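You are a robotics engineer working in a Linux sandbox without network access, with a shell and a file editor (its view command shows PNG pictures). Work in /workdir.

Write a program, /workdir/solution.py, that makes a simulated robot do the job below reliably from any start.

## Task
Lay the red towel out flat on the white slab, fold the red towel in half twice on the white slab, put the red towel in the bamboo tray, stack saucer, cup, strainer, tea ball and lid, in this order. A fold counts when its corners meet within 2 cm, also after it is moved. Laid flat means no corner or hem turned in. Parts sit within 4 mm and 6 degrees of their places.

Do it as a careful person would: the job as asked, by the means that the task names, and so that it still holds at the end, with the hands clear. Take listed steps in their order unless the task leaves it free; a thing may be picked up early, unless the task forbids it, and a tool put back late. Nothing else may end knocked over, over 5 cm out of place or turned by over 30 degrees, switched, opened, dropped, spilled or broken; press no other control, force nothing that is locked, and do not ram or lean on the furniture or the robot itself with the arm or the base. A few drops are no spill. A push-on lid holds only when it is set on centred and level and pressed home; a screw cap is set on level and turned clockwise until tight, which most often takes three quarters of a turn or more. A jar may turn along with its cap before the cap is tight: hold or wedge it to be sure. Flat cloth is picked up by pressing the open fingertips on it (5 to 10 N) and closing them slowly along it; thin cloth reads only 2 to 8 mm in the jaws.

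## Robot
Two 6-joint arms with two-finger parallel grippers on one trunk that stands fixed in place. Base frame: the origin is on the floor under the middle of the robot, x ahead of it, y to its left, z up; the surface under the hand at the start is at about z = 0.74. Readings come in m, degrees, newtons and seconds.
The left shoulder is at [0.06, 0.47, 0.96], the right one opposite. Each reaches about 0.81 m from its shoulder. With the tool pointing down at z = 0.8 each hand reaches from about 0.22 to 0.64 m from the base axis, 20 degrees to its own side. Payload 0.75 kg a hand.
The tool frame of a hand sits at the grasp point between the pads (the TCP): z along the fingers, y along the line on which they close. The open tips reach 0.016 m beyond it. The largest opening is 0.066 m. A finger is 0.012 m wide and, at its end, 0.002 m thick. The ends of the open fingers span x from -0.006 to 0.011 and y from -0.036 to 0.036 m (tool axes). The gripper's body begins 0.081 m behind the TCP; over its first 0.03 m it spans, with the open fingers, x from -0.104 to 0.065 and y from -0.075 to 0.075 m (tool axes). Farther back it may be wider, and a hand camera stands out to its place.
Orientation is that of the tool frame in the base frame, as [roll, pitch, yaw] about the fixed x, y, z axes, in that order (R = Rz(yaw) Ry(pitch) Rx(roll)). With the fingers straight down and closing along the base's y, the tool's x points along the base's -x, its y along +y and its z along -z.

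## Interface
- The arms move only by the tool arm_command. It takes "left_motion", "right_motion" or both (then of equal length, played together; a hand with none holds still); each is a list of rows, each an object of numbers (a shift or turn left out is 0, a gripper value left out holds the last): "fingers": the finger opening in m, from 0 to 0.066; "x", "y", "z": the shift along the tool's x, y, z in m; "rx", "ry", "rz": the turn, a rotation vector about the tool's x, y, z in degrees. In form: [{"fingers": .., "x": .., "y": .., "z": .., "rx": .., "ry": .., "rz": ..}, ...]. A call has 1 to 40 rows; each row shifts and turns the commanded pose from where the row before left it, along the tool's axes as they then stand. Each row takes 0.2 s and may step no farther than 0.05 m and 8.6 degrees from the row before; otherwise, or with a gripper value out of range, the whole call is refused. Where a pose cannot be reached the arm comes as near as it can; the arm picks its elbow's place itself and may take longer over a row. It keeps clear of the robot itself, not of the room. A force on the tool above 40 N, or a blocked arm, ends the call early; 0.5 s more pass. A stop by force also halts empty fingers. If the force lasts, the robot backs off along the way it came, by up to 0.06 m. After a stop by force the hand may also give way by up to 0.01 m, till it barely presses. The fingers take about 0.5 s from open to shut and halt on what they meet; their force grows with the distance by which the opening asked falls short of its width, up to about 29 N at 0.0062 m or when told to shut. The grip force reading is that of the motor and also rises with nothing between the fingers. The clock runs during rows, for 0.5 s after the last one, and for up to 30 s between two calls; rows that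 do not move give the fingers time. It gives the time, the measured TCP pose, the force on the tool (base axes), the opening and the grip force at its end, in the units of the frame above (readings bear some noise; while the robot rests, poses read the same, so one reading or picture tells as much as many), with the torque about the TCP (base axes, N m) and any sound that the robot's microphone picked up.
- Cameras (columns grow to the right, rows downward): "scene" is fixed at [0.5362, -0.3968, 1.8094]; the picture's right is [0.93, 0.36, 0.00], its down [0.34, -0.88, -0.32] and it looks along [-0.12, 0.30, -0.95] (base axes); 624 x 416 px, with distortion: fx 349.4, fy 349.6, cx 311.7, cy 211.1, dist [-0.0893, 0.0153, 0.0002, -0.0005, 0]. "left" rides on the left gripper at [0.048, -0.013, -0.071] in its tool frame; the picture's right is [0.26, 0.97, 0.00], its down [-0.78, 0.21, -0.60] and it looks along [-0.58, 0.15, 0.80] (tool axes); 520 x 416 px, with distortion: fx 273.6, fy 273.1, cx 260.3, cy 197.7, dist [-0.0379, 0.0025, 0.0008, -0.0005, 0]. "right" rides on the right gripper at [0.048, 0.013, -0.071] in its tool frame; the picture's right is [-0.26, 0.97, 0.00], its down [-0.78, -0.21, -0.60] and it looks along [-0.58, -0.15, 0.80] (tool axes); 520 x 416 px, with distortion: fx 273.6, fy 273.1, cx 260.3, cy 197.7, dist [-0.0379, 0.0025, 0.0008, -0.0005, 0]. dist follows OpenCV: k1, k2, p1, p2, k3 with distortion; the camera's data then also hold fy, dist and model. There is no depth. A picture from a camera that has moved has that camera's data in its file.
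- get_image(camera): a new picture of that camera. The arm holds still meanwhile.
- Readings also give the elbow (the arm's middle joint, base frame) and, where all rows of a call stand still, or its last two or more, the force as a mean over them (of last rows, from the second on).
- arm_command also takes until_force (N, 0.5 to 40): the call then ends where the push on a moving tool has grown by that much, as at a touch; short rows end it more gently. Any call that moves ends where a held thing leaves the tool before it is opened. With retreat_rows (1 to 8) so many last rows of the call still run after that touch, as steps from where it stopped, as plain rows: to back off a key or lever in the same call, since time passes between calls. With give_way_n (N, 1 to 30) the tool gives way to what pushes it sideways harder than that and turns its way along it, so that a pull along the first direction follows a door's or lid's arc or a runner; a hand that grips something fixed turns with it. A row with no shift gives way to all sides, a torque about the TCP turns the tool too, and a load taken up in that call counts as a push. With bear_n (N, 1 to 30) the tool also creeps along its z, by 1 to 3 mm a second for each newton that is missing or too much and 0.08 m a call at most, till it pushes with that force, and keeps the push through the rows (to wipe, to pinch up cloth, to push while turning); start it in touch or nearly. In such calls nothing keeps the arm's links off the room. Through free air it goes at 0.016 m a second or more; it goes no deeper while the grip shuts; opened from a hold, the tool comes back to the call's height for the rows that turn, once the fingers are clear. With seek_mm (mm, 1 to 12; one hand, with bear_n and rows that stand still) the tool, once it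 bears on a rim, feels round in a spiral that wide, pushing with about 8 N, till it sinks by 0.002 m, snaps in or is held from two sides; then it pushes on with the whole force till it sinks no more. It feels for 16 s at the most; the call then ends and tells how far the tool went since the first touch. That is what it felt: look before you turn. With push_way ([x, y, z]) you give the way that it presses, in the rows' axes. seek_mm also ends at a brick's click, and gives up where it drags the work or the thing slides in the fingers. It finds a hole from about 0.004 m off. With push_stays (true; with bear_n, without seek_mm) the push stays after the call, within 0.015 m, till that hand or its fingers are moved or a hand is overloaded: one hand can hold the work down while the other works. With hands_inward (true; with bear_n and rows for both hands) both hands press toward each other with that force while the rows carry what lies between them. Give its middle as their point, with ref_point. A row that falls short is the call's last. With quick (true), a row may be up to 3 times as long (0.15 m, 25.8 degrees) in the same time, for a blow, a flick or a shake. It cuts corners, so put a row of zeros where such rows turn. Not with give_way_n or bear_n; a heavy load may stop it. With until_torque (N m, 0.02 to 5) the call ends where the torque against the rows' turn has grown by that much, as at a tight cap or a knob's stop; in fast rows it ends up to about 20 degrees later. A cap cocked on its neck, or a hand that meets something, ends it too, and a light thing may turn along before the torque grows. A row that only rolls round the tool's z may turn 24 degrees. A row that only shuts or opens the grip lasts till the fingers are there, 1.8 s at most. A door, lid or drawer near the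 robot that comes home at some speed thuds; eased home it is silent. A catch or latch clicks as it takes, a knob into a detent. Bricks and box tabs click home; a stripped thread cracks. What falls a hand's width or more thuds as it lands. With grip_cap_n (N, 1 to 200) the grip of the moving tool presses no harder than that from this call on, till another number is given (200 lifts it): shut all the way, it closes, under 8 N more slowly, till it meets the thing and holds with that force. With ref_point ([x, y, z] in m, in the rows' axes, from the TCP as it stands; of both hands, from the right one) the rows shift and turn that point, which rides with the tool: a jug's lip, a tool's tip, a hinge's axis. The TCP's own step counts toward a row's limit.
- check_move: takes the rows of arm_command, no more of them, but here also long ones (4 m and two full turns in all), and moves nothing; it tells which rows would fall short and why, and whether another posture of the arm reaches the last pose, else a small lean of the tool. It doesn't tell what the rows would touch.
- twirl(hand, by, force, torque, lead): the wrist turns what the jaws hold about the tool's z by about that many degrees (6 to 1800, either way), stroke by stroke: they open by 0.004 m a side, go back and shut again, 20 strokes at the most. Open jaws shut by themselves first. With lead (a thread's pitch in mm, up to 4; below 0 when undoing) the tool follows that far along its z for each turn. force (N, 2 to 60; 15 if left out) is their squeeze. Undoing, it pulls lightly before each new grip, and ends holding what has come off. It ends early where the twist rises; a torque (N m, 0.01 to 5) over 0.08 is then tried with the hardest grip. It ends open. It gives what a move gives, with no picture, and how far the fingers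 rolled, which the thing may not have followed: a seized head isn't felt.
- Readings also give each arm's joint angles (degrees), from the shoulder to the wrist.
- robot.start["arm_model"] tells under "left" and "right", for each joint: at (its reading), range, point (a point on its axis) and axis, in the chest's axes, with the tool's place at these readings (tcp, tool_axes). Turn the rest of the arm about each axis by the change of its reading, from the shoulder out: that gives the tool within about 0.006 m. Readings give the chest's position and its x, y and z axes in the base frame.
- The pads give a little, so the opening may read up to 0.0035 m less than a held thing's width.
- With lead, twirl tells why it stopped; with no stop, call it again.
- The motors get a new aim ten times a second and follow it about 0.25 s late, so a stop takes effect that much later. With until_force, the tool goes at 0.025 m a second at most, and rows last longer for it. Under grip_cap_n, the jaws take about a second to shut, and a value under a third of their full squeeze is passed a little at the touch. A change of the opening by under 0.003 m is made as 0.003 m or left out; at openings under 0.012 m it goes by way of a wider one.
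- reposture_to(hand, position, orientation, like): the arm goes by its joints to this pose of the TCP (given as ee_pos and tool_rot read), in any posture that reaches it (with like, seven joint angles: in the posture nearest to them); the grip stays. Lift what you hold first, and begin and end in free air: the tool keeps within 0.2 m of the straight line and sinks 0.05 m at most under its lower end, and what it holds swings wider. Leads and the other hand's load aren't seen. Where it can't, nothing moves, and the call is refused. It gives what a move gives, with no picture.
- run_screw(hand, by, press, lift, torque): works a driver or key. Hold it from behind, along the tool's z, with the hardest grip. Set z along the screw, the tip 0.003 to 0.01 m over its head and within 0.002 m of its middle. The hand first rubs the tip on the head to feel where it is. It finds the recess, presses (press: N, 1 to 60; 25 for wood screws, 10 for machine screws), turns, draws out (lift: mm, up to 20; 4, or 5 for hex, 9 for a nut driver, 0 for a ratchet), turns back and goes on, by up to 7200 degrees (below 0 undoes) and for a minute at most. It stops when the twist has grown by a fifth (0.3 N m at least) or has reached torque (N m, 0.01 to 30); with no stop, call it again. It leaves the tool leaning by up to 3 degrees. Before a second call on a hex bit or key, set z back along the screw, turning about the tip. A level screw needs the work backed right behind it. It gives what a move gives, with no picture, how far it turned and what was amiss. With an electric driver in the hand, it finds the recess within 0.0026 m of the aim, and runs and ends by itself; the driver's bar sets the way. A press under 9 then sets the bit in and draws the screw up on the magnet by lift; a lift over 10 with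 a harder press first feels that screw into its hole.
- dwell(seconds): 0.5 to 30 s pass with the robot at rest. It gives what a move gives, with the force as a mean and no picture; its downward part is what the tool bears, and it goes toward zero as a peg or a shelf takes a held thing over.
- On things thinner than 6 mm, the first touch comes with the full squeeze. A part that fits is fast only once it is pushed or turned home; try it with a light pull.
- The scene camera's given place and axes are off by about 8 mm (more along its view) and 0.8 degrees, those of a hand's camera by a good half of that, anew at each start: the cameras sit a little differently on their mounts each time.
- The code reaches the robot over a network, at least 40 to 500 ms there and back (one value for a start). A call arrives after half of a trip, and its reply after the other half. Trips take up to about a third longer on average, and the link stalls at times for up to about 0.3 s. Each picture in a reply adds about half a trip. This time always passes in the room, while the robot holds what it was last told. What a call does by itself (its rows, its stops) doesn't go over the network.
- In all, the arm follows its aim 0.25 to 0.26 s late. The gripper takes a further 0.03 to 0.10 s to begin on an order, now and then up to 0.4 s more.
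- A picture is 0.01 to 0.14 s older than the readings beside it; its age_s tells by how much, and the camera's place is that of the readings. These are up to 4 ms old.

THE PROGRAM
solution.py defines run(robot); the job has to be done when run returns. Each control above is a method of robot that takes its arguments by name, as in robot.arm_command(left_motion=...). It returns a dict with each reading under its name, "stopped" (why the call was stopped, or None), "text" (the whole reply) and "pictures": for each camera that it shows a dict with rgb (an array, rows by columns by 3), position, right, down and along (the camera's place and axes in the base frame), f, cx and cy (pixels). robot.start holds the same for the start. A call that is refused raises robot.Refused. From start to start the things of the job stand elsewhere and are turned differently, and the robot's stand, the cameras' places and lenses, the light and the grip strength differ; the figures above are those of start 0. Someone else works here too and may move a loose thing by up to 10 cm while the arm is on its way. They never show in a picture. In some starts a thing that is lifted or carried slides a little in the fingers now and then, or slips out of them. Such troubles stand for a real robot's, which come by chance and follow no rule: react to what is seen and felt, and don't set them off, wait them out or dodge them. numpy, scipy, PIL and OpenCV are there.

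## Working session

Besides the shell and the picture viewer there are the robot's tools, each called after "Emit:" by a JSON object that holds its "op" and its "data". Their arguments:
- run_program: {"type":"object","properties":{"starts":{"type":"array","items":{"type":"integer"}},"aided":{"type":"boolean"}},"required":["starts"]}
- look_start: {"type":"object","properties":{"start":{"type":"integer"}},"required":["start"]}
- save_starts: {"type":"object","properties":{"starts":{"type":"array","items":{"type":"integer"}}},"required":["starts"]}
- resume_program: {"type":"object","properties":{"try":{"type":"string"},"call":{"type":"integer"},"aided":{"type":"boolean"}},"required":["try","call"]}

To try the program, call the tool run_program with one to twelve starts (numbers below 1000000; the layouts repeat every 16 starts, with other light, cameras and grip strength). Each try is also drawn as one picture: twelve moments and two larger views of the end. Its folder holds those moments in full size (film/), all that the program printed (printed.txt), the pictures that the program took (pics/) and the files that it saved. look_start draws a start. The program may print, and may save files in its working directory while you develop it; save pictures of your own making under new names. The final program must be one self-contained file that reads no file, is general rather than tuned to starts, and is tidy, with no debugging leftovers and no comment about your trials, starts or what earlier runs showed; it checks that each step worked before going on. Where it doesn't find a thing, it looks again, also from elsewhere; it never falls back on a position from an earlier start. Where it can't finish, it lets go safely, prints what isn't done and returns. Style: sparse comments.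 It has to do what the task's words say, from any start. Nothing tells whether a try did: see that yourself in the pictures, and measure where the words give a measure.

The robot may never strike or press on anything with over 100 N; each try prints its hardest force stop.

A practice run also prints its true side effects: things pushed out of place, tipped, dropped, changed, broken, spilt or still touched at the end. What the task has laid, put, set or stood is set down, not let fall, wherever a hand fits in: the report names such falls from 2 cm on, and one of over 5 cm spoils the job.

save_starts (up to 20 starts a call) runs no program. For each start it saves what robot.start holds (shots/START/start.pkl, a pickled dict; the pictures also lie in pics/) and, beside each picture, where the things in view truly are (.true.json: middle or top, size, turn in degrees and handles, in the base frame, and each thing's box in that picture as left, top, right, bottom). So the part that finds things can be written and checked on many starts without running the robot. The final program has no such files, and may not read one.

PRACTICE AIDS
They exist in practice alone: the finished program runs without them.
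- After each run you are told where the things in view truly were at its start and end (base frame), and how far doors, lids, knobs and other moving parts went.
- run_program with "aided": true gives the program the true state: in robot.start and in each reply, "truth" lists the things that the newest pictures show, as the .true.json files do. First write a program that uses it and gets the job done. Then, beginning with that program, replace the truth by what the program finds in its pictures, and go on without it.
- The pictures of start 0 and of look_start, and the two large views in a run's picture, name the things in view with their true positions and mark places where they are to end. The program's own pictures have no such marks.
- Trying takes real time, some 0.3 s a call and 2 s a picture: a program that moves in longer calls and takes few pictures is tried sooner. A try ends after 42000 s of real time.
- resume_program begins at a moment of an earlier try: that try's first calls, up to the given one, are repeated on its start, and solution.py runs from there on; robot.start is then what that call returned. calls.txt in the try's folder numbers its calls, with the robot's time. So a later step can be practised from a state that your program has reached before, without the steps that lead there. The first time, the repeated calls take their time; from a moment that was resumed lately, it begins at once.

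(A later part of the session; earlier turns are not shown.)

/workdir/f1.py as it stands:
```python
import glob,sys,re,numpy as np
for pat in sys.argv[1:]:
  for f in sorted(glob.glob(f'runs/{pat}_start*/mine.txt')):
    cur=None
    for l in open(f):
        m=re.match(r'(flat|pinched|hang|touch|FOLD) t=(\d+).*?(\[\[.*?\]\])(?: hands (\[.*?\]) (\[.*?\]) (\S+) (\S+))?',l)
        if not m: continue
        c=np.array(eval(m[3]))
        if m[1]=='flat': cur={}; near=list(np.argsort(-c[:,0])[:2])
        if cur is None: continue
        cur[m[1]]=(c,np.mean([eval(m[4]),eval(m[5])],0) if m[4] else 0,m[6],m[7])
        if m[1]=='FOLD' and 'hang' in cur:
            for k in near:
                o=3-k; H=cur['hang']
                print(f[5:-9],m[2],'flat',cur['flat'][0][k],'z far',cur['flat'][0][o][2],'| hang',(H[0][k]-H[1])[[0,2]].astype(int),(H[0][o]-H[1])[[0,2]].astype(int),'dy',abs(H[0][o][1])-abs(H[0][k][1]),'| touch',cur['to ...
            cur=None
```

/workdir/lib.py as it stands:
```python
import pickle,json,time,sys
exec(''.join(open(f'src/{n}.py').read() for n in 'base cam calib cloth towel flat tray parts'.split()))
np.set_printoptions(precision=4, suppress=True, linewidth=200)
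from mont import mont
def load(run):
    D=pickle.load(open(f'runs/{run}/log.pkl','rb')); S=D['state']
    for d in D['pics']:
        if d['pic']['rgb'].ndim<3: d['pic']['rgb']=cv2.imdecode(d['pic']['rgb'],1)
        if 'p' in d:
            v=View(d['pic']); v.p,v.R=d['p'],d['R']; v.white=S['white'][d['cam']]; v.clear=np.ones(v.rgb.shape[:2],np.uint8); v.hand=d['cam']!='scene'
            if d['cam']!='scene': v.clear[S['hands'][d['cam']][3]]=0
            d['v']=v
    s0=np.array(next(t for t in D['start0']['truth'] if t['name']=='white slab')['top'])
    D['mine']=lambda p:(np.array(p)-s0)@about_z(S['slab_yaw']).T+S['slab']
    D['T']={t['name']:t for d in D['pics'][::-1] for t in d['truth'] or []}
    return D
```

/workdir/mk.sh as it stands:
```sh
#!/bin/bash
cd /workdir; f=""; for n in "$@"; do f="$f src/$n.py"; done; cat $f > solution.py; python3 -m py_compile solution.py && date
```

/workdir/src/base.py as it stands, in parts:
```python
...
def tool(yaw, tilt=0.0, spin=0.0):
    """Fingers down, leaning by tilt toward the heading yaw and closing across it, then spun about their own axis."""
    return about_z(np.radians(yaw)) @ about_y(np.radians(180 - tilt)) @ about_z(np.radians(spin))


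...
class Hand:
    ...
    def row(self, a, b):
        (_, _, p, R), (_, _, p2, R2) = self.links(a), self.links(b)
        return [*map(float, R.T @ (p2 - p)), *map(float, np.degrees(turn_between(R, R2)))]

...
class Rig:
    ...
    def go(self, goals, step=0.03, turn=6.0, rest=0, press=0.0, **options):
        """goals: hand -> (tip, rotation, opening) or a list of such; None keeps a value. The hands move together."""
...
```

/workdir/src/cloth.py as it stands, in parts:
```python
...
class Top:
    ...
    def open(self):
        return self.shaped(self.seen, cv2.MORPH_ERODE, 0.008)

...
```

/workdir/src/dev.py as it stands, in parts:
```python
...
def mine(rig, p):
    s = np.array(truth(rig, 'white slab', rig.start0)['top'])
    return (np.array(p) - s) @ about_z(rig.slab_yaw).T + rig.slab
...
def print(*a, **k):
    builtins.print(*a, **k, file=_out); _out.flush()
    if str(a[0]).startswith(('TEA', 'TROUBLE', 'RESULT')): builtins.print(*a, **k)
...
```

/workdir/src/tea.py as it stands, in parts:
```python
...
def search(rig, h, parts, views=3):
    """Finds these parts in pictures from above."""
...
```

```bash
cd /workdir && python3 f1.py 158 | cut -c1-200; grep -B3 "^FLAT" runs/158_start*/mine.txt | grep angles | cut -c1-200; cat zz.py raw.py
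```

```text
158_start13 592 flat [ 138 -193    1] z far 2 | hang [   1 -121] [ -14 -119] dy -6 | touch [ 3 -5  2] | end 6 0.0022 0.0022
158_start13 592 flat [135 190   5] z far 2 | hang [   6 -118] [ -9 -91] dy 17 | touch [-20 -14   5] | end 28 0.0022 0.0022
158_start14 266 flat [ 133 -189    8] z far 1 | hang [  13 -116] [  -5 -121] dy 5 | touch [14  2 -1] | end 4 0.0022 0.0022
158_start14 266 flat [132 196   1] z far 1 | hang [   3 -119] [  -7 -120] dy -8 | touch [ 6  6 -2] | end 9 0.0022 0.0022
158_start15 502 flat [138 186   1] z far 1 | hang [   8 -121] [  -9 -119] dy 2 | touch [ 2  0 -1] | end 2 0.0021 0.0022
158_start15 502 flat [ 132 -193    3] z far 8 | hang [  -1 -120] [ -14 -115] dy -3 | touch [ 3 -2 -5] | end 7 0.0021 0.0022
158_start16 339 flat [ 136 -194    9] z far 3 | hang [  14 -113] [ -14 -119] dy 1 | touch [39  9  1] | end 26 0.0022 0.002
158_start16 339 flat [135 190  10] z far 1 | hang [  26 -119] [   5 -119] dy 8 | touch [12 -6  0] | end 2 0.0022 0.002
158_start17 497 flat [ 137 -198   10] z far 1 | hang [  11 -119] [   1 -122] dy -2 | touch [8 1 0] | end 3 0.0021 0.0021
158_start17 497 flat [137 193   1] z far 1 | hang [   1 -118] [  -5 -113] dy 2 | touch [ 8 -4  0] | end 2 0.0021 0.0021
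158_start18 356 flat [138 190   1] z far 2 | hang [   9 -120] [   4 -121] dy 4 | touch [ 3  0 -2] | end 2 0.0022 0.0022
158_start18 356 flat [ 131 -170    1] z far 3 | hang [   1 -121] [ -13 -118] dy 0 | touch [ 3 -7 -2] | end 7 0.0022 0.0022
158_start20 371 flat [ 139 -194    5] z far 3 | hang [  11 -124] [  -5 -121] dy -1 | touch [10 -4 -7] | end 8 0.002 0.002
158_start20 371 flat [136 194   1] z far 9 | hang [  -4 -117] [ -25 -116] dy 1 | touch [  7   1 -12] | end 13 0.002 0.002
158_start22 296 flat [ 137 -193    5] z far 1 | hang [  15 -112] [  -7 -113] dy 1 | touch [ 9 -4  0] | end 5 0.002 0.002
158_start22 296 flat [131 193  12] z far 1 | hang [  23 -121] [   0 -128] dy 2 | touch [ 2 -1 -1] | end 4 0.002 0.002
runs/158_start13/mine.txt-   angles [84.0, 96.0, 110.0, 95.0] [[0, 3, 1], [-3, 0, 0], [-5, 2, 4], [1, 2, 1]]
runs/158_start14/mine.txt-   angles [89.0, 97.0, 98.0, 102.0] [[4, -2, 0], [-1, 0, 7], [-2, -1, 0], [1, 1, 0]]
runs/158_start15/mine.txt-   angles [96.0, 97.0, 88.0, 100.0] [[-2, 2, 7], [-3, 0, 2], [-6, 0, 0], [1, 4, 0]]
runs/158_start16/mine.txt-   angles [94.0, 103.0, 105.0, 101.0] [[-2, 1, 2], [0, 0, 8], [-2, 0, 9], [1, -1, 0]]
runs/158_start17/mine.txt-   angles [92.0, 98.0, 89.0, 98.0] [[1, 5, 0], [-2, 1, 9], [-2, -1, 0], [-1, -1, 0]]
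runs/158_start18/mine.txt-   angles [100.0, 106.0, 90.0, 87.0] [[1, 0, 2], [-1, -17, 0], [-1, 0, 0], [1, -1, 1]]
runs/158_start20/mine.txt-   angles [98.0, 88.0, 89.0, 74.0] [[1, 1, 2], [-8, 1, 4], [-3, -2, 0], [2, -1, 8]]
runs/158_start22/mine.txt-   angles [97.0, 96.0, 106.0, 89.0] [[-1, 1, 0], [0, 0, 4], [3, 3, 11], [5, 0, 0]]
exec(open('lib.py').read())
# zz.py run:i,j ... : big top views centred on the towel
import os
ims=[];lab=[]
for a in sys.argv[1:]:
    r,ks=a.split(':');D=load(r)
    for k in ks.split(','):
        for i in ([int(k)] if k.lstrip('-').isdigit() else [i for i,d in enumerate(D['pics']) if d['tag']==k and d['cam']=='scene']):
            d=D['pics'][i];t=next(t for t in d['truth'] if t['name']=='red towel')
            top=Top(d['v'],at(D['mine'](t['centre']),D['state']['table']+0.001),float(os.environ.get('H',0.23)),float(os.environ.get('ST',0.0011)))
            im=np.ascontiguousarray(np.clip(top.rgb*225,0,255).astype(np.uint8)[...,::-1])
            for c in D['mine'](t['own_corners']): cv2.circle(im,tuple(int(v) for v in top.pixels(c)),3,(0,255,0),1)
            n=len(im);cut=float(os.environ.get('CUT',0.13));ims.append(im[::-1,::-1][int(n*cut):int(n*(1-cut))]);lab.append('%s #%d %s %.2f'%(r[:3]+r[9:].join('s '),i,d['tag'],t['lies_open']))
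mont(ims,'v/m.png',int(os.environ.get('C',3)),1,labels=lab)
import pickle,sys,os,cv2
from mont import mont
# raw.py run:tag,tag|i ... : raw pictures
ims=[];lab=[];W=int(os.environ.get('W',380))
for a in sys.argv[1:]:
    r,ks=a.split(':');D=pickle.load(open(f'runs/{r}/log.pkl','rb'))
    for k in ks.split(','):
        for i in ([int(k)] if k.lstrip('-').isdigit() else [i for i,d in enumerate(D['pics']) if d['tag']==k and d['cam']!='scene']):
            d=D['pics'][i];im=d['pic']['rgb']
            if im.ndim<3: im=cv2.imdecode(im,1)
            im=im[...,::-1] if d['cam']=='scene' else im[::-1,::-1,::-1]
            ims.append(cv2.resize(im,(W,W*4//5),interpolation=cv2.INTER_AREA));lab.append('%s #%d %s'%(r[:3]+r[9:].join('s '),i,d['tag']))
mont(ims,'v/m.png',int(os.environ.get('C',4)),1,labels=lab)
```

```bash
cd /workdir && H=.24 ST=.0011 C=4 CUT=0.15 python3 zz.py 158_start13:flat,pinched,touch,folded 158_start16:flat,pinched,touch,folded && cp v/m.png v/m1.png && W=420 C=4 python3 raw.py 158_start13:side 158_start16:side 158_start14:side 158_start15:side 158_start17:side 158_start18:side 158_start20:side 158_start22:side
```

```text
(no output)
```

View /workdir/v/m1.png

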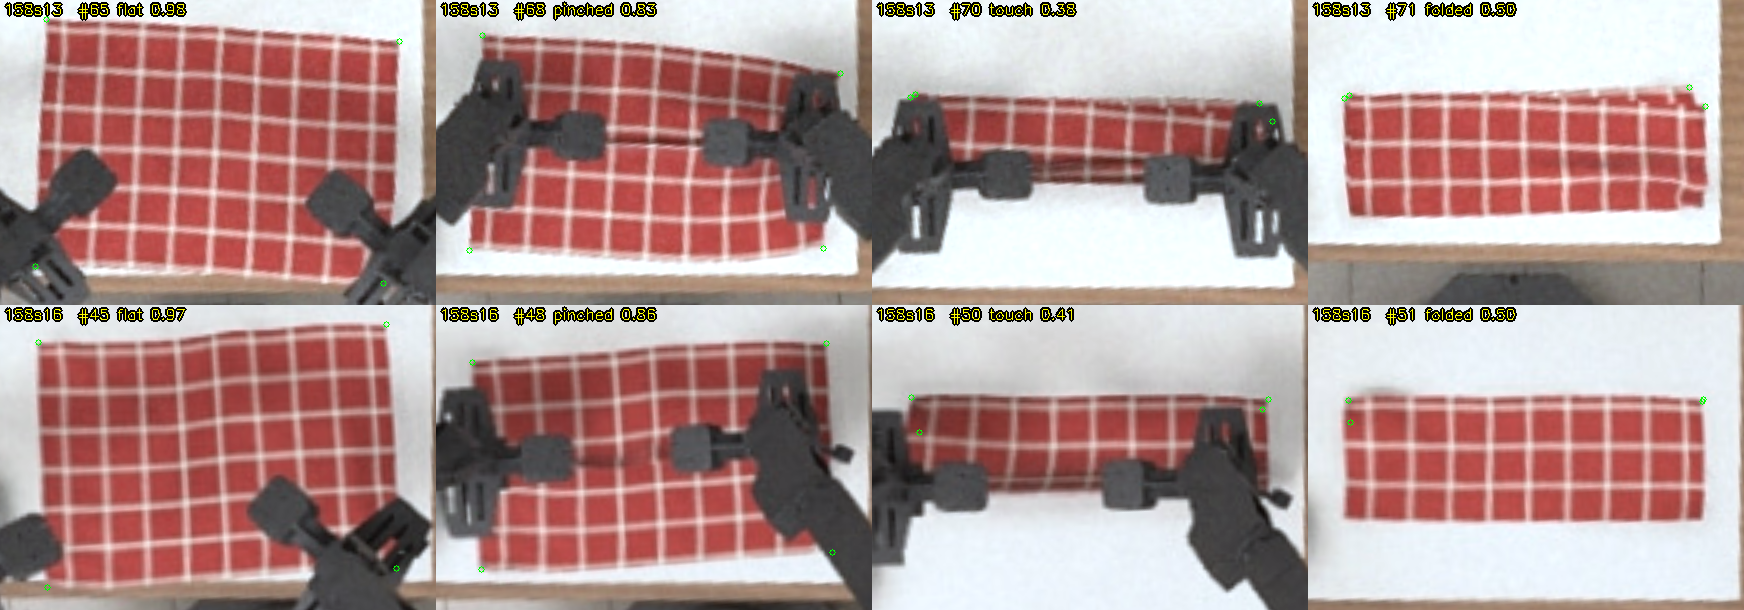

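View /workdir/v/m.png

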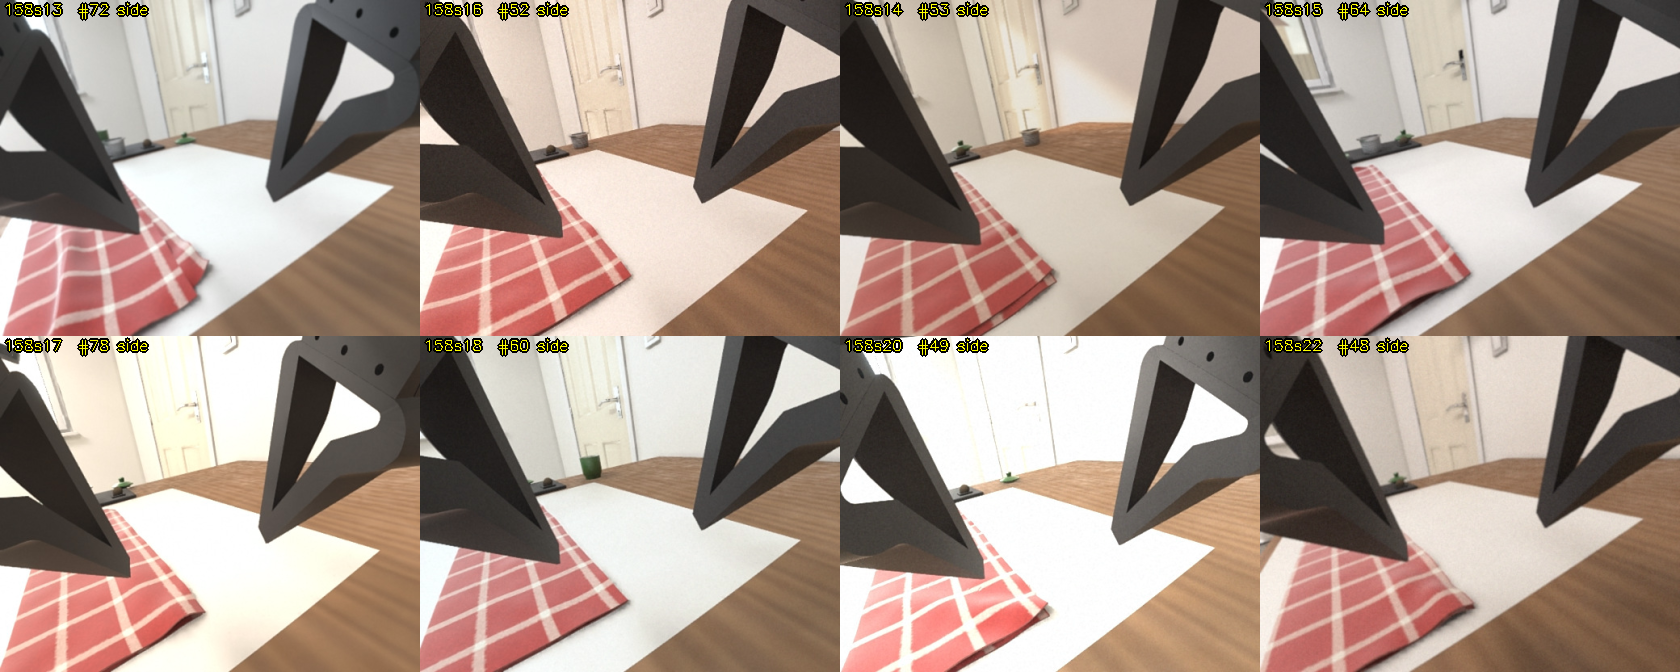

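```bash
cd /workdir && grep -h "^FOLD" runs/13[3-6]_start*/mine.txt runs/157_start3/mine.txt runs/158*/mine.txt | cut -c1-150
```

```text
FOLD t=257 pairs 378 356 cross 36 19 all 393 [[73, 192, 1], [63, -186, 4], [50, -200, 1], [68, 156, 1]]
FOLD t=567 pairs 380 362 cross 27 30 all 388 [[68, 194, 1], [72, -186, 5], [43, -193, 1], [70, 167, 1]]
FOLD t=669 pairs 383 382 cross 36 11 all 393 [[29, 193, 1], [59, -190, 1], [62, -200, 4], [64, 182, 1]]
FOLD t=375 pairs 351 395 cross 33 76 all 414 [[48, -206, 2], [80, 143, 1], [41, 208, 1], [74, -186, 1]]
FOLD t=704 pairs 390 376 cross 35 45 all 411 [[59, -201, 3], [75, 188, 3], [35, 210, 8], [57, -166, 1]]
FOLD t=262 pairs 309 382 cross 12 66 all 382 [[78, -183, 10], [78, 126, 7], [67, 191, 12], [69, -191, 12]]
FOLD t=551 pairs 386 373 cross 18 15 all 386 [[68, -189, 16], [64, 197, 15], [65, 190, 2], [52, -184, 10]]
FOLD t=599 pairs 33 31 cross 5 6 all 33 [[72, 99, 1], [64, 73, 20], [61, 71, 15], [67, 99, 2]]
FOLD t=238 pairs 385 377 cross 26 10 all 392 [[73, 191, 5], [56, -193, 4], [50, -200, 1], [53, 176, 1]]
FOLD t=707 pairs 371 358 cross 41 34 all 372 [[67, 183, 3], [46, -188, 5], [80, -189, 5], [30, 165, 1]]
FOLD t=239 pairs 389 302 cross 74 41 all 389 [[47, -197, 5], [48, 192, 7], [83, 173, 15], [75, -128, 1]]
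FOLD t=500 pairs 391 348 cross 20 37 all 391 [[45, -198, 4], [64, 193, 1], [41, 164, 1], [58, -183, 1]]
FOLD t=357 pairs 380 387 cross 6 13 all 391 [[68, 195, 6], [73, -185, 2], [67, -196, 1], [69, 191, 1]]
FOLD t=411 pairs 28 23 cross 37 18 all 37 [[74, 86, 2], [62, 61, 2], [57, 78, 3], [37, 88, 1]]
FOLD t=817 pairs 353 378 cross 47 46 all 396 [[32, -197, 14], [35, 156, 1], [51, 199, 1], [75, -178, 11]]
FOLD t=474 pairs 310 390 cross 20 74 all 390 [[68, 185, 4], [80, -125, 2], [57, -195, 1], [51, 195, 6]]
FOLD t=397 pairs 367 386 cross 46 39 all 406 [[38, 203, 13], [51, -164, 1], [50, -203, 1], [77, 183, 1]]
FOLD t=247 pairs 391 384 cross 9 36 all 398 [[67, -190, 7], [41, 200, 8], [75, 187, 12], [67, -197, 1]]
FOLD t=271 pairs 387 390 cross 5 5 all 392 [[67, -197, 9], [65, 190, 9], [63, 195, 8], [63, -195, 7]]
FOLD t=471 pairs 359 373 cross 21 54 all 384 [[50, 198, 2], [21, -160, 3], [68, -186, 2], [68, 187, 3]]
FOLD t=414 pairs 387 391 cross 3 4 all 391 [[66, 194, 2], [68, -193, 1], [64, -196, 1], [64, 196, 1]]
FOLD t=468 pairs 10 7 cross 17 14 all 20 [[70, 88, 1], [61, 85, 1], [52, 96, 2], [58, 100, 1]]
FOLD t=370 pairs 394 373 cross 33 12 all 405 [[50, 204, 7], [64, -189, 3], [62, -201, 4], [52, 172, 1]]
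FOLD t=252 pairs 390 391 cross 5 7 all 395 [[68, -200, 6], [65, 190, 11], [62, 195, 7], [67, -196, 4]]
FOLD t=304 pairs 13 46 cross 61 6 all 61 [[67, 67, 1], [63, 76, 10], [59, 80, 8], [28, 113, 1]]
FOLD t=367 pairs 391 378 cross 27 7 all 397 [[69, 198, 5], [67, -193, 1], [63, -199, 1], [50, 179, 1]]
FOLD t=505 pairs 392 376 cross 23 4 all 392 [[67, 195, 1], [68, -198, 1], [64, -196, 1], [49, 180, 1]]
FOLD t=562 pairs 27 12 cross 21 15 all 27 [[68, 98, 1], [69, 71, 4], [58, 80, 2], [49, 88, 1]]
FOLD t=277 pairs 383 395 cross 34 46 all 399 [[45, 199, 2], [35, -184, 2], [79, -199, 1], [79, 196, 1]]
FOLD t=600 pairs 390 392 cross 30 32 all 394 [[74, 195, 3], [75, -195, 1], [43, -198, 4], [44, 194, 4]]
FOLD t=592 pairs 392 379 cross 28 6 all 397 [[49, -199, 4], [68, 193, 9], [65, 198, 10], [70, -181, 10]]
FOLD t=266 pairs 386 390 cross 4 9 all 393 [[68, 198, 3], [65, -188, 6], [63, -195, 1], [66, 195, 1]]
FOLD t=332 pairs 19 6 cross 26 16 all 27 [[-88, 77, 3], [-85, 58, 1], [-101, 52, 2], [-104, 57, 1]]
FOLD t=502 pairs 388 390 cross 2 7 all 391 [[63, -196, 3], [64, 192, 9], [64, 195, 3], [63, -195, 1]]
FOLD t=573 pairs 39 11 cross 35 10 all 44 [[-70, 80, 6], [-96, 52, 12], [-103, 52, 5], [-99, 62, 1]]
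FOLD t=339 pairs 390 388 cross 26 2 all 390 [[66, 195, 11], [65, -195, 2], [63, -194, 1], [41, 193, 4]]
FOLD t=497 pairs 392 393 cross 3 2 all 394 [[68, 196, 1], [65, -196, 2], [63, -195, 1], [66, 198, 1]]
FOLD t=561 pairs 12 10 cross 7 8 all 18 [[-96, 67, 2], [-84, 67, 1], [-91, 62, 1], [-101, 62, 2]]
FOLD t=588 pairs 17 5 cross 15 2 all 17 [[-96, 69, 23], [-94, 65, 7], [-96, 65, 8], [-101, 65, 10]]
FOLD t=356 pairs 390 396 cross 2 7 all 397 [[69, -199, 4], [65, 191, 9], [63, 198, 8], [68, -198, 3]]
FOLD t=423 pairs 13 13 cross 5 12 all 15 [[-93, 67, 1], [-87, 68, 13], [-99, 65, 14], [-96, 63, 2]]
FOLD t=454 pairs 14 12 cross 4 10 all 15 [[-95, 67, 7], [-88, 66, 19], [-98, 66, 20], [-98, 64, 8]]
FOLD t=371 pairs 389 391 cross 13 8 all 392 [[65, -196, 14], [64, 193, 8], [65, 196, 1], [65, -195, 1]]
FOLD t=458 pairs 17 6 cross 13 9 all 17 [[-82, 72, 1], [-93, 64, 10], [-94, 68, 2], [-91, 63, 1]]
FOLD t=497 pairs 11 5 cross 8 9 all 11 [[-89, 70, 7], [-92, 66, 17], [-95, 69, 9], [-94, 64, 7]]
FOLD t=296 pairs 392 388 cross 5 4 all 392 [[65, 196, 1], [66, -196, 1], [67, -196, 5], [68, 192, 1]]
```

```bash
cd /workdir && H=.2 ST=.0014 C=6 CUT=0.0 python3 zz.py 158_start14:second_fold,raised,laid,folded 158_start15:second_fold,raised,laid,folded 158_start17:second_fold,raised,laid,folded 158_start22:second_fold,laid; for s in 14 15 17 18 20 22; do echo == $s; sed -n '/^spun/,/^FOLD/p' runs/158_start$s/mine.txt | grep -v "sheet\|\[folded\|^freed" | sed 's/pairs.*all [0-9]*//' | cut -c1-190; done
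```

```text
== 14
spun t=287  [[-204, 57, 3], [185, 65, 6], [192, 63, 1], [-201, 55, 1]]
   down left [-1.9 -0.3  1.7] tilt 34
   down right [-1.6 -0.9  1.8] tilt 34
   shut [(0.0054, 6.0), (0.0028, 32.4)]
pinched t=304  [[-184, 64, 3], [168, 66, 6], [174, 64, 1], [-182, 63, 1]] hands [-1, -46, 5] [-2, 40, 9] 0.0041 0.0028
   grip [21.1, 33.3]
raised t=306  [[-176, 69, 3], [166, 61, 6], [172, 59, 1], [-174, 67, 1]] hands [-3, -49, 32] [-1, 38, 32] 0.0041 0.0028
hang t=314  [[-229, 78, 34], [-198, 66, 32], [-207, 65, 25], [-210, 64, 27]] hands [-199, -42, 211] [-204, 46, 212] 0.004 0.0026
touch t=316  [[-239, 85, 5], [-214, 80, 1], [-233, 76, 1], [-241, 79, 1]] hands [-116, -44, 91] [-112, 45, 96] 0.004 0.0026
laid t=319  [[-191, 59, 5], [-169, 59, 1], [-185, 53, 1], [-193, 54, 1]] hands [-2, -46, 14] [-11, 43, 17] 0.0041 0.0028
!! hands 10 mm apart 318.9
CHECK False [[16, 15, 11, 7], [6, 11, 16, 20]]
FOLD t=332  [[-88, 77, 3], [-85, 58, 1], [-101, 52, 2], [-104, 57, 1]]
== 15
spun t=525  [[193, 63, 2], [-194, 59, 9], [-198, 58, 3], [192, 63, 1]]
   down left [ 0.9 -0.7  0. ] tilt 34
   down right [-1.2  0.4  3. ] tilt 34
   shut [(0.0022, 33.4), (0.0031, 33.1)]
pinched t=542  [[176, 63, 3], [-175, 71, 9], [-180, 70, 3], [175, 64, 1]] hands [-1, -42, 6] [-1, 44, 6] 0.0022 0.0031
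   grip [33.4, 33.1]
raised t=543  [[175, 62, 4], [-166, 73, 10], [-171, 73, 3], [176, 63, 2]] hands [-1, -50, 28] [3, 40, 29] 0.0021 0.003
hang t=552  [[-196, 62, 31], [-229, 54, 35], [-214, 51, 21], [-199, 67, 19]] hands [-200, -42, 211] [-201, 47, 206] 0.002 0.0029
touch t=554  [[-210, 90, 5], [-234, 64, 14], [-243, 65, 6], [-241, 74, 1]] hands [-110, -46, 94] [-116, 44, 99] 0.002 0.0029
laid t=558  [[-150, 86, 5], [-173, 58, 13], [-181, 59, 6], [-180, 68, 1]] hands [-7, -44, 9] [-5, 46, 10] 0.0019 0.0027
!! hands 10 mm apart 558.1
CHECK False [[7, 10, 4, -3], [-1, 12, 21, 16]]
FOLD t=573  [[-70, 80, 6], [-96, 52, 12], [-103, 52, 5], [-99, 62, 1]]
== 17
spun t=517  [[-198, 65, 1], [197, 64, 2], [196, 63, 1], [-200, 62, 1]]
   down left [0.8 1.4 2. ] tilt 33
   down right [ 1.3 -0.7  1.4] tilt 34
   shut [(0.0062, 4.0), (0.0062, 7.0)]
pinched t=534  [[-179, 69, 1], [180, 61, 2], [180, 59, 1], [-181, 67, 1]] hands [0, -42, 9] [2, 41, 8] 0.0042 0.0049
   grip [19.0, 22.3]
raised t=535  [[-172, 70, 1], [178, 59, 2], [178, 57, 1], [-173, 67, 1]] hands [1, -47, 33] [3, 38, 31] 0.0042 0.0049
hang t=543  [[-213, 69, 32], [-201, 54, 22], [-208, 59, 20], [-209, 52, 18]] hands [-196, -37, 212] [-204, 46, 209] 0.0042 0.0044
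touch t=544  [[-239, 79, 1], [-235, 71, 1], [-241, 68, 1], [-247, 70, 2]] hands [-110, -45, 95] [-111, 42, 95] 0.0042 0.0043
laid t=548  [[-179, 81, 1], [-174, 77, 1], [-180, 73, 1], [-187, 75, 2]] hands [-7, -42, 12] [-6, 45, 16] 0.0042 0.0046
CHECK True [[10, 9, 9, 5], [4, 6, 8, 8]]
FOLD t=561  [[-96, 67, 2], [-84, 67, 1], [-91, 62, 1], [-101, 62, 2]]
== 18
spun t=378  [[198, 69, 4], [-192, 64, 9], [-200, 64, 7], [197, 68, 3]]
   down left [0.8 2.8 7.8] tilt 33
   down right [-0.4  0.3  0.9] tilt 34
   shut [(0.0041, 23.1), (0.0049, 2.8)]
pinched t=394  [[181, 65, 5], [-173, 67, 9], [-180, 67, 7], [179, 65, 3]] hands [-1, -44, 6] [1, 43, 6] 0.0041 0.0038
   grip [22.9, 18.9]
raised t=396  [[177, 64, 5], [-164, 69, 9], [-171, 68, 8], [177, 64, 3]] hands [1, -47, 39] [2, 42, 33] 0.0038 0.0035
hang t=404  [[-196, 59, 18], [-235, 64, 37], [-225, 60, 26], [-201, 60, 21]] hands [-201, -44, 210] [-202, 46, 205] 0.0038 0.0032
touch t=406  [[-227, 94, 1], [-221, 93, 14], [-229, 94, 14], [-229, 92, 2]] hands [-120, -46, 88] [-122, 45, 97] 0.0038 0.003
laid t=409  [[-168, 74, 1], [-163, 71, 14], [-170, 72, 14], [-169, 71, 2]] hands [3, -47, 15] [0, 45, 16] 0.0041 0.0032
CHECK True [[8, 7, 6, 2], [5, 7, 6, 6]]
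FOLD t=423  [[-93, 67, 1], [-87, 68, 13], [-99, 65, 14], [-96, 63, 2]]
== 20
spun t=396  [[196, 66, 12], [-194, 64, 8], [-199, 65, 1], [196, 66, 1]]
   down left [-0.8  3.2  5.5] tilt 34
   down right [-3.4 -0.9  8.3] tilt 34
   shut [(0.0036, 33.2), (0.0052, 5.3)]
pinched t=422  [[177, 66, 11], [-177, 65, 8], [-181, 66, 1], [177, 65, 1]] hands [-2, -43, 6] [-2, 46, 8] 0.0036 0.0042
   grip [33.5, 23.1]
raised t=424  [[169, 65, 11], [-170, 65, 8], [-174, 66, 1], [169, 65, 1]] hands [-1, -45, 36] [-2, 44, 39] 0.0036 0.0042
hang t=435  [[-182, 59, 22], [-233, 54, 29], [-222, 53, 21], [-198, 52, 20]] hands [-201, -43, 210] [-203, 47, 207] 0.0036 0.004
touch t=438  [[-243, 63, 1], [-250, 59, 10], [-253, 60, 2], [-251, 54, 1]] hands [-114, -47, 94] [-119, 43, 94] 0.0036 0.004
laid t=442  [[-168, 84, 1], [-174, 79, 10], [-177, 82, 3], [-176, 76, 1]] hands [-5, -44, 10] [-2, 47, 17] 0.0036 0.004
CHECK True [[1, 1, 1, 1], [6, 6, 5, 9]]
FOLD t=458  [[-82, 72, 1], [-93, 64, 10], [-94, 68, 2], [-91, 63, 1]]
== 22
spun t=319  [[-198, 60, 1], [194, 66, 1], [195, 65, 5], [-194, 63, 1]]
   down left [2.  2.8 8.2] tilt 35
   down right [ 1.5 -0.5 -0. ] tilt 30
   shut [(0.0044, 3.2), (0.0032, 25.2)]
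pinched t=342  [[-180, 65, 1], [178, 66, 1], [177, 65, 3], [-176, 68, 2]] hands [-2, -43, 7] [-2, 44, 8] 0.0036 0.0032
   grip [24.9, 25.3]
raised t=344  [[-174, 68, 1], [177, 67, 1], [176, 66, 4], [-170, 70, 2]] hands [0, -48, 30] [1, 41, 28] 0.0036 0.0032
hang t=353  [[-210, 52, 15], [-214, 56, 17], [-186, 64, 19], [-222, 55, 26]] hands [-200, -44, 209] [-201, 47, 202] 0.0034 0.003
touch t=356  [[-244, 82, 6], [-239, 88, 6], [-230, 92, 1], [-235, 86, 7]] hands [-119, -46, 90] [-115, 45, 97] 0.0034 0.0028
laid t=360  [[-189, 62, 6], [-183, 69, 7], [-177, 73, 1], [-179, 65, 7]] hands [-3, -48, 13] [-7, 44, 16] 0.0036 0.0032
!! hands -0 mm apart 359.6
FAILED Trouble('the hands would meet') ['second_fold 1535', 'steer 1482', 'draw 896', 'go 259', 'send 731', 'send 213'] 359.6
TROUBLE the towel did not come out neatly folded
```

View /workdir/v/m.png

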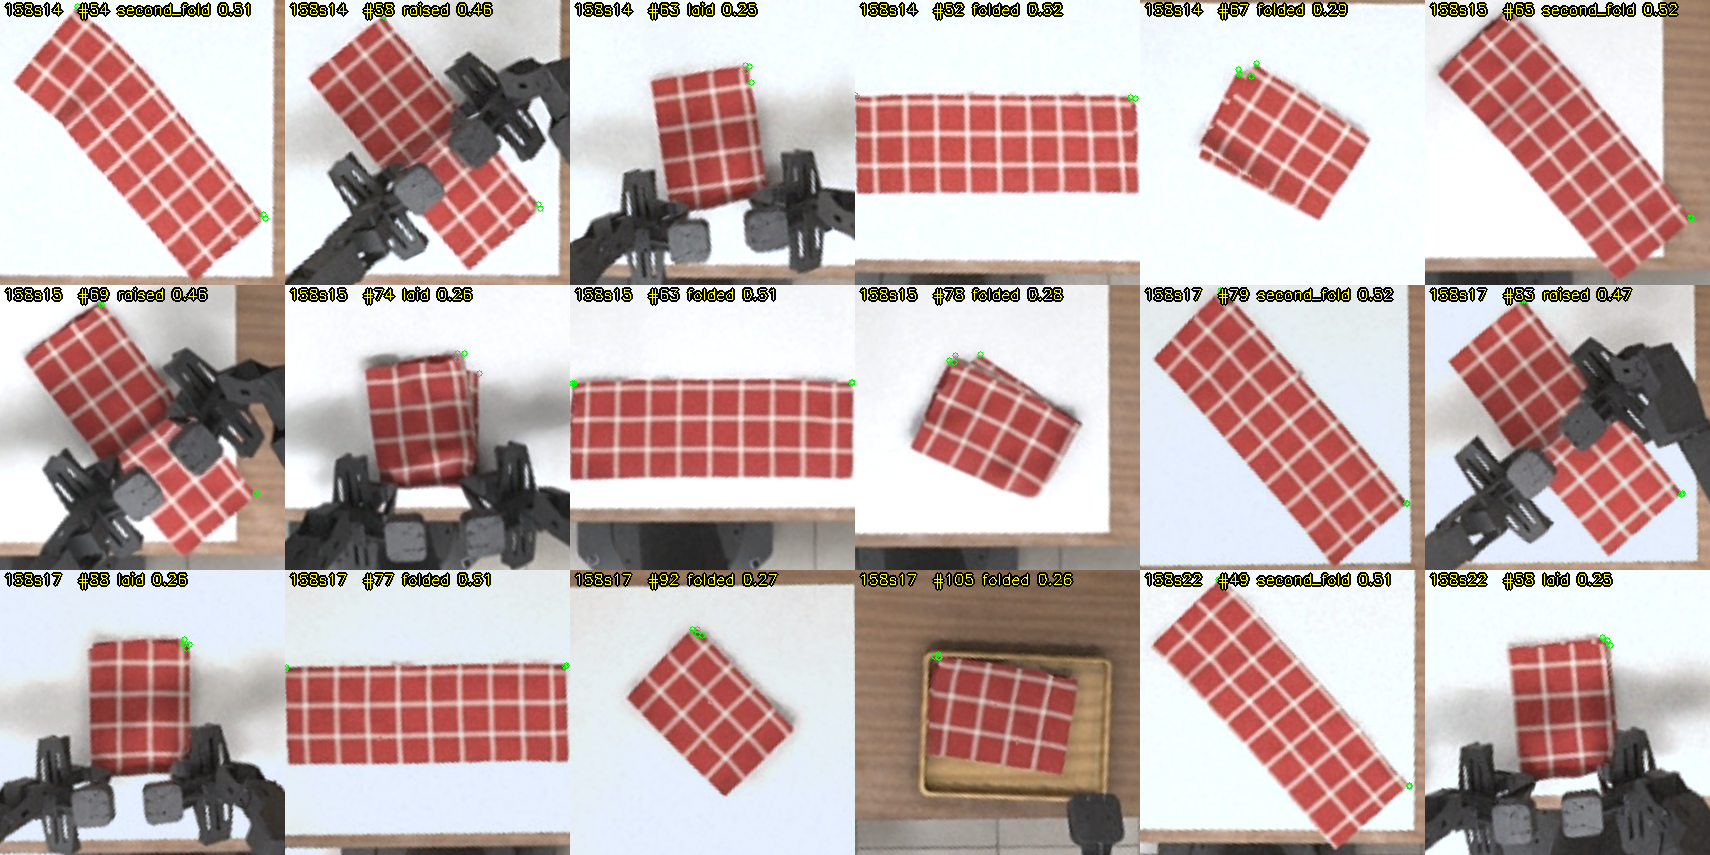

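```bash
cd /workdir && cat > firsts.py <<'E'
import sys,re,glob
# firsts.py run mode: picture indices of first / last smooth look per attempt
r,mode=sys.argv[1:3];out=[]
for d in sorted(glob.glob(f'runs/{r}_start*'),key=lambda d:int(d.split('start')[1])):
    ks=[];cur=[]
    for l in list(open(d+'/mine.txt'))+['END']:
        if x:=re.search(r'\[smooth #(\d+)',l): cur.append(x[1])
        if l.startswith(('FAILED','FLAT','END')) and cur:
            if mode=='first': ks.append(cur[0])
            if mode=='fail' and l.startswith('FAILED'): ks+=[cur[0],cur[len(cur)//3],cur[2*len(cur)//3],cur[-1]]
            cur=[]
    if ks: out.append(d[5:]+':'+','.join(ks))
print(' '.join(out))
E
H=.24 ST=.0014 C=5 CUT=0.15 python3 zz.py $(python3 firsts.py 158 first); cp v/m.png v/m1.png;  H=.24 ST=.0013 C=4 CUT=0.17 python3 zz.py $(python3 firsts.py 158 fail)
```

```text
(no output)
```

View /workdir/v/m1.png

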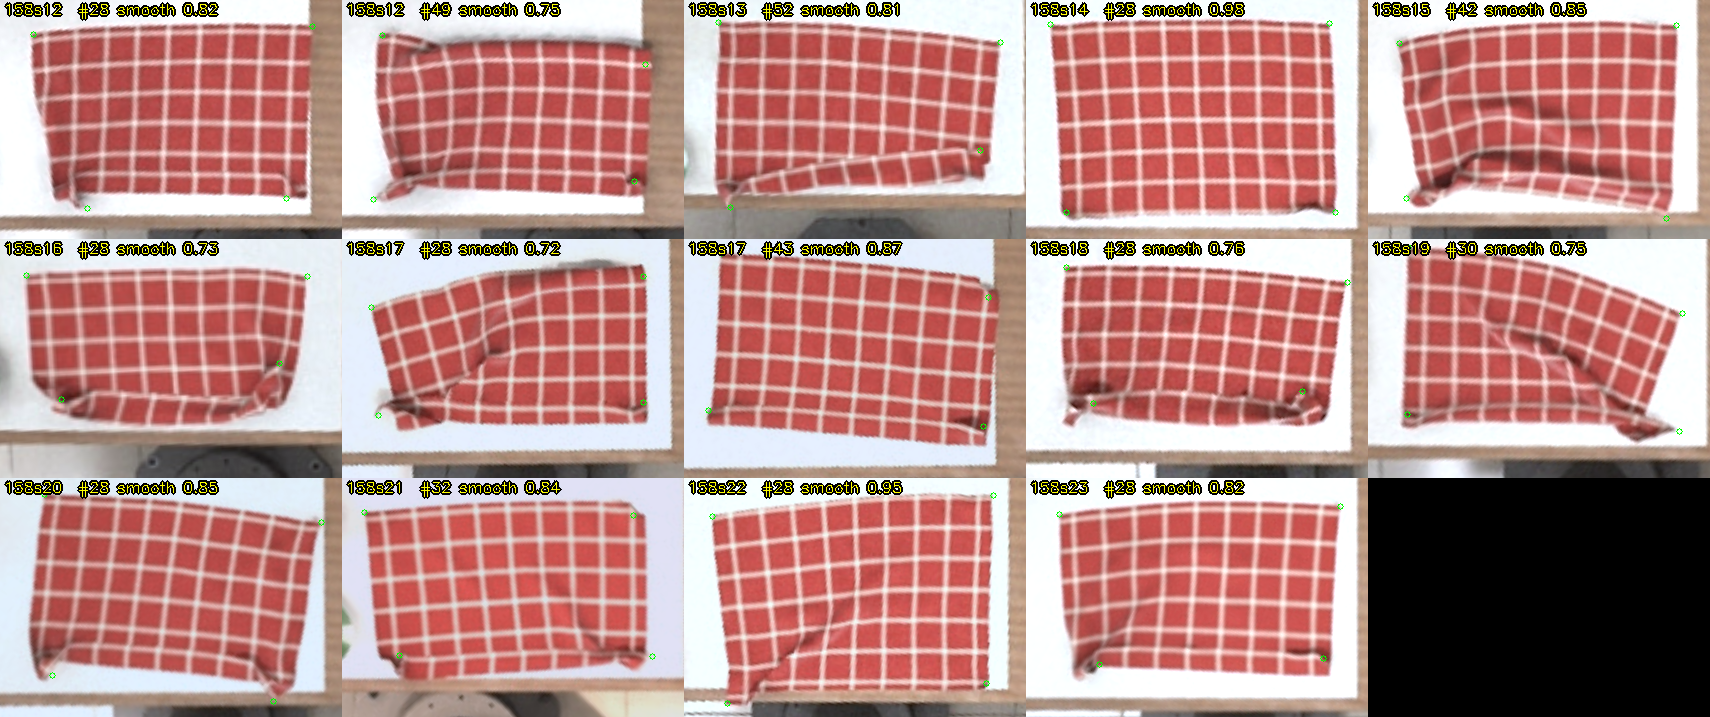

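View /workdir/v/m.png

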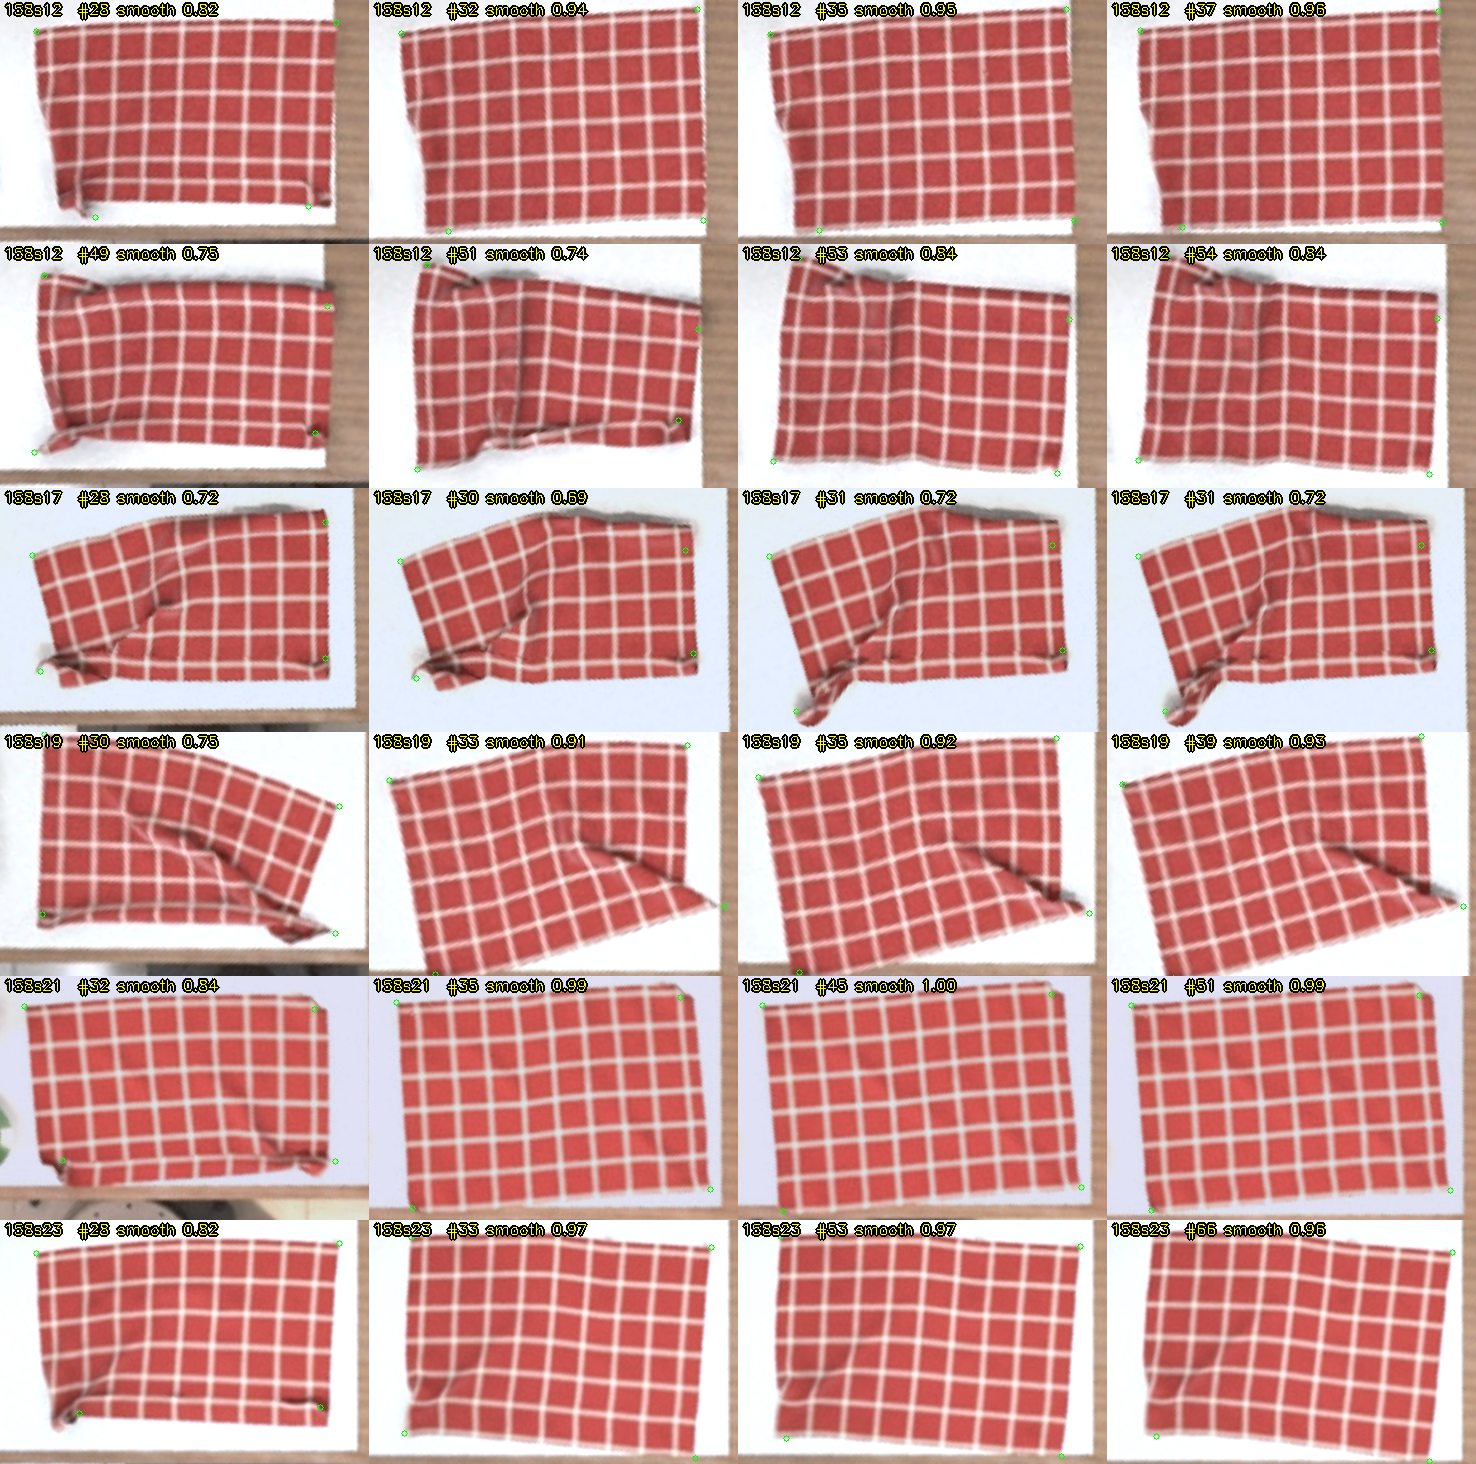

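```bash
cd /workdir && python3 - <<'E'
import pickle,numpy as np
for s in (14,16,17,22):
    D=pickle.load(open(f'runs/158_start{s}/log.pkl','rb'));M=D['moves']
    for i,m in enumerate(M):
        if m['o'].get('quick'):
            print(s,i,m['n'],round(m['clock']-M[i-1]['clock'],2),'next',M[i+1]['n'],round(M[i+1]['clock']-m['clock'],2),'prev',M[i-1]['n'],round(M[i-1]['clock']-M[i-2]['clock'],2))
print(m['text'])
E
grep -n "quick" runs/158_start16/calls.txt | cut -c1-900; sed -n 170,183p runs/158_start16/calls.txt | cut -c1-100; cat callat.py; nproc; ls runs/158_start16 runs/158_start16/film
```

```text
14 60 6 2.3 next 9 2.6 prev 7 2.2
14 101 4 2.2 next 6 2.0 prev 6 1.9
14 123 4 1.8 next 12 3.2 prev 11 2.9
16 55 6 2.3 next 9 2.5 prev 6 2.1
16 119 4 2.6 next 6 2.1 prev 6 1.8
17 58 5 2.2 next 9 2.4 prev 7 2.1
17 120 5 2.2 next 9 2.5 prev 6 1.9
17 190 4 2.2 next 6 1.9 prev 6 1.7
17 212 4 1.8 next 12 3.1 prev 11 2.7
22 58 6 2.4 next 9 2.6 prev 6 2.5
22 98 4 3.3 next 6 2.5 prev 10 2.8
22 123 4 2.4 next 12 3.8 prev 12 3.2
clock: 368.5
left_ee_pos: [0.271, 0.5013, 1.0448]
left_tool_rot: [-179.3, -1.2, 175.2]
left_ft_force: [-3.5, -1.0, -4.2]
left_wrist_torque: [-0.06, -0.19, 0.03]
left_finger_gap: 0.0656
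left_grip_force: 0.1
left_joint angles: [-8.8, -26.7, 0.0, 118.6, 0.4, 89.5, -13.6]
left_elbow: [-0.0209, 0.4571, 1.2548]
right_ee_pos: [0.269, -0.4985, 1.0427]
right_tool_rot: [179.5, 0.1, -178.4]
right_ft_force: [-3.7, 0.2, -3.9]
right_wrist_torque: [0.04, -0.2, -0.01]
right_finger_gap: 0.066
right_grip_force: 0.1
right_joint angles: [-8.2, -28.1, 0.0, 120.0, 0.4, 88.1, -9.9]
right_elbow: [-0.028, -0.457, 1.2531]
left joints allow a turn about the tool's z of: [160.0, -190.0]
right joints allow a turn about the tool's z of: [180.0, -160.0]
chest position: [0.0002, 0.0001, 0.9602]
chest axes: [[1.0, 0.0, 0.0], [0.0, 1.0, 0.0], [0.0, 0.0, 1.0]]
170 325.9 s arm_command
171 327.7 s arm_command
172 327.9 s get_image
173 330.3 s arm_command
174 330.4 s get_image
175 332.4 s arm_command
176 335.4 s arm_command
177 339.4 s arm_command
178 339.5 s get_image
179 342.9 s arm_command
180 343.0 s get_image
181 344.1 s arm_command
182 345.4 s arm_command
183 348.6 s arm_command
import pickle,sys
# callat.py run:picture ... : the call number before that picture
for a in sys.argv[1:]:
    r,k=a.split(':');D=pickle.load(open(f'runs/{r}/log.pkl','rb'))
    d=D['pics'][int(k)] if k.lstrip('-').isdigit() else next(d for d in D['pics'] if d['tag']==k)
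    L=[l.split() for l in open(f'runs/{r}/calls.txt') if l[0].isdigit()]
    print(a,min((l for l in L if l[3]!='get_image'),key=lambda l:abs(float(l[1])-d['clock'])))
2
runs/158_start16:
calls.txt
film
film.png
log.pkl
mine.txt
pics
printed.txt
solution.py

runs/158_start16/film:
00_0s.png
01_26s.png
02_47s.png
03_83s.png
04_114s.png
05_142s.png
06_165s.png
07_198s.png
08_232s.png
09_283s.png
10_322s.png
11_349s.png
```

```bash
cd /workdir && cat > src/e61.py <<'E'

def job(rig):
    h = rig.left; res = []
    def once(dq):
        a = h.order; b = a + np.radians(dq)
        r = dict(zip(('x', 'y', 'z', 'rx', 'ry', 'rz'), h.row(a, b))); r2 = dict(zip(('x', 'y', 'z', 'rx', 'ry', 'rz'), h.row(b, a)))
        out = []
        for rows in ([r], [r2], [r, r2] * 3):
            t = rig.last['clock']
            try: rig.last = rig.robot.arm_command(left_motion=rows, quick=True)
            except rig.robot.Refused as e: return print('RESULT refused', dq)
            out.append(round(rig.last['clock'] - t, 1)); out += [rig.last['stopped']] * bool(rig.last['stopped'])
        print('RESULT', dq, 'len %.0f' % (1000 * np.linalg.norm(h.row(a, b)[:3])), out)
    rig.go({h: ([0.4, 0.25, 1.0], tool(-30))})
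    for dq in ([0.1,0,0,0,0,0],[8,0,0,0,0,0],[14,0,0,0,0,0],[20,0,0,0,0,0],[0,8,0,0,0,0],[0,14,0,0,0,0],[0,20,0,0,0,0],[0,0,-8,0,0,0],[0,0,-14,0,0,0],[0,0,-20,0,20,0],[0,15,-30,0,15,0],
               [0,0,0,15,0,0],[0,0,0,25,0,0],[0,0,0,0,-15,0],[0,0,0,0,-25,0],[0,0,0,0,0,25]):
        once(dq)
    builtins.print(rig.robot.start['arm_model']['left'].keys(), rig.last.keys())
E
./mk.sh base cam calib cloth dev e61
```

```text
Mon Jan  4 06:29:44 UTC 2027
```

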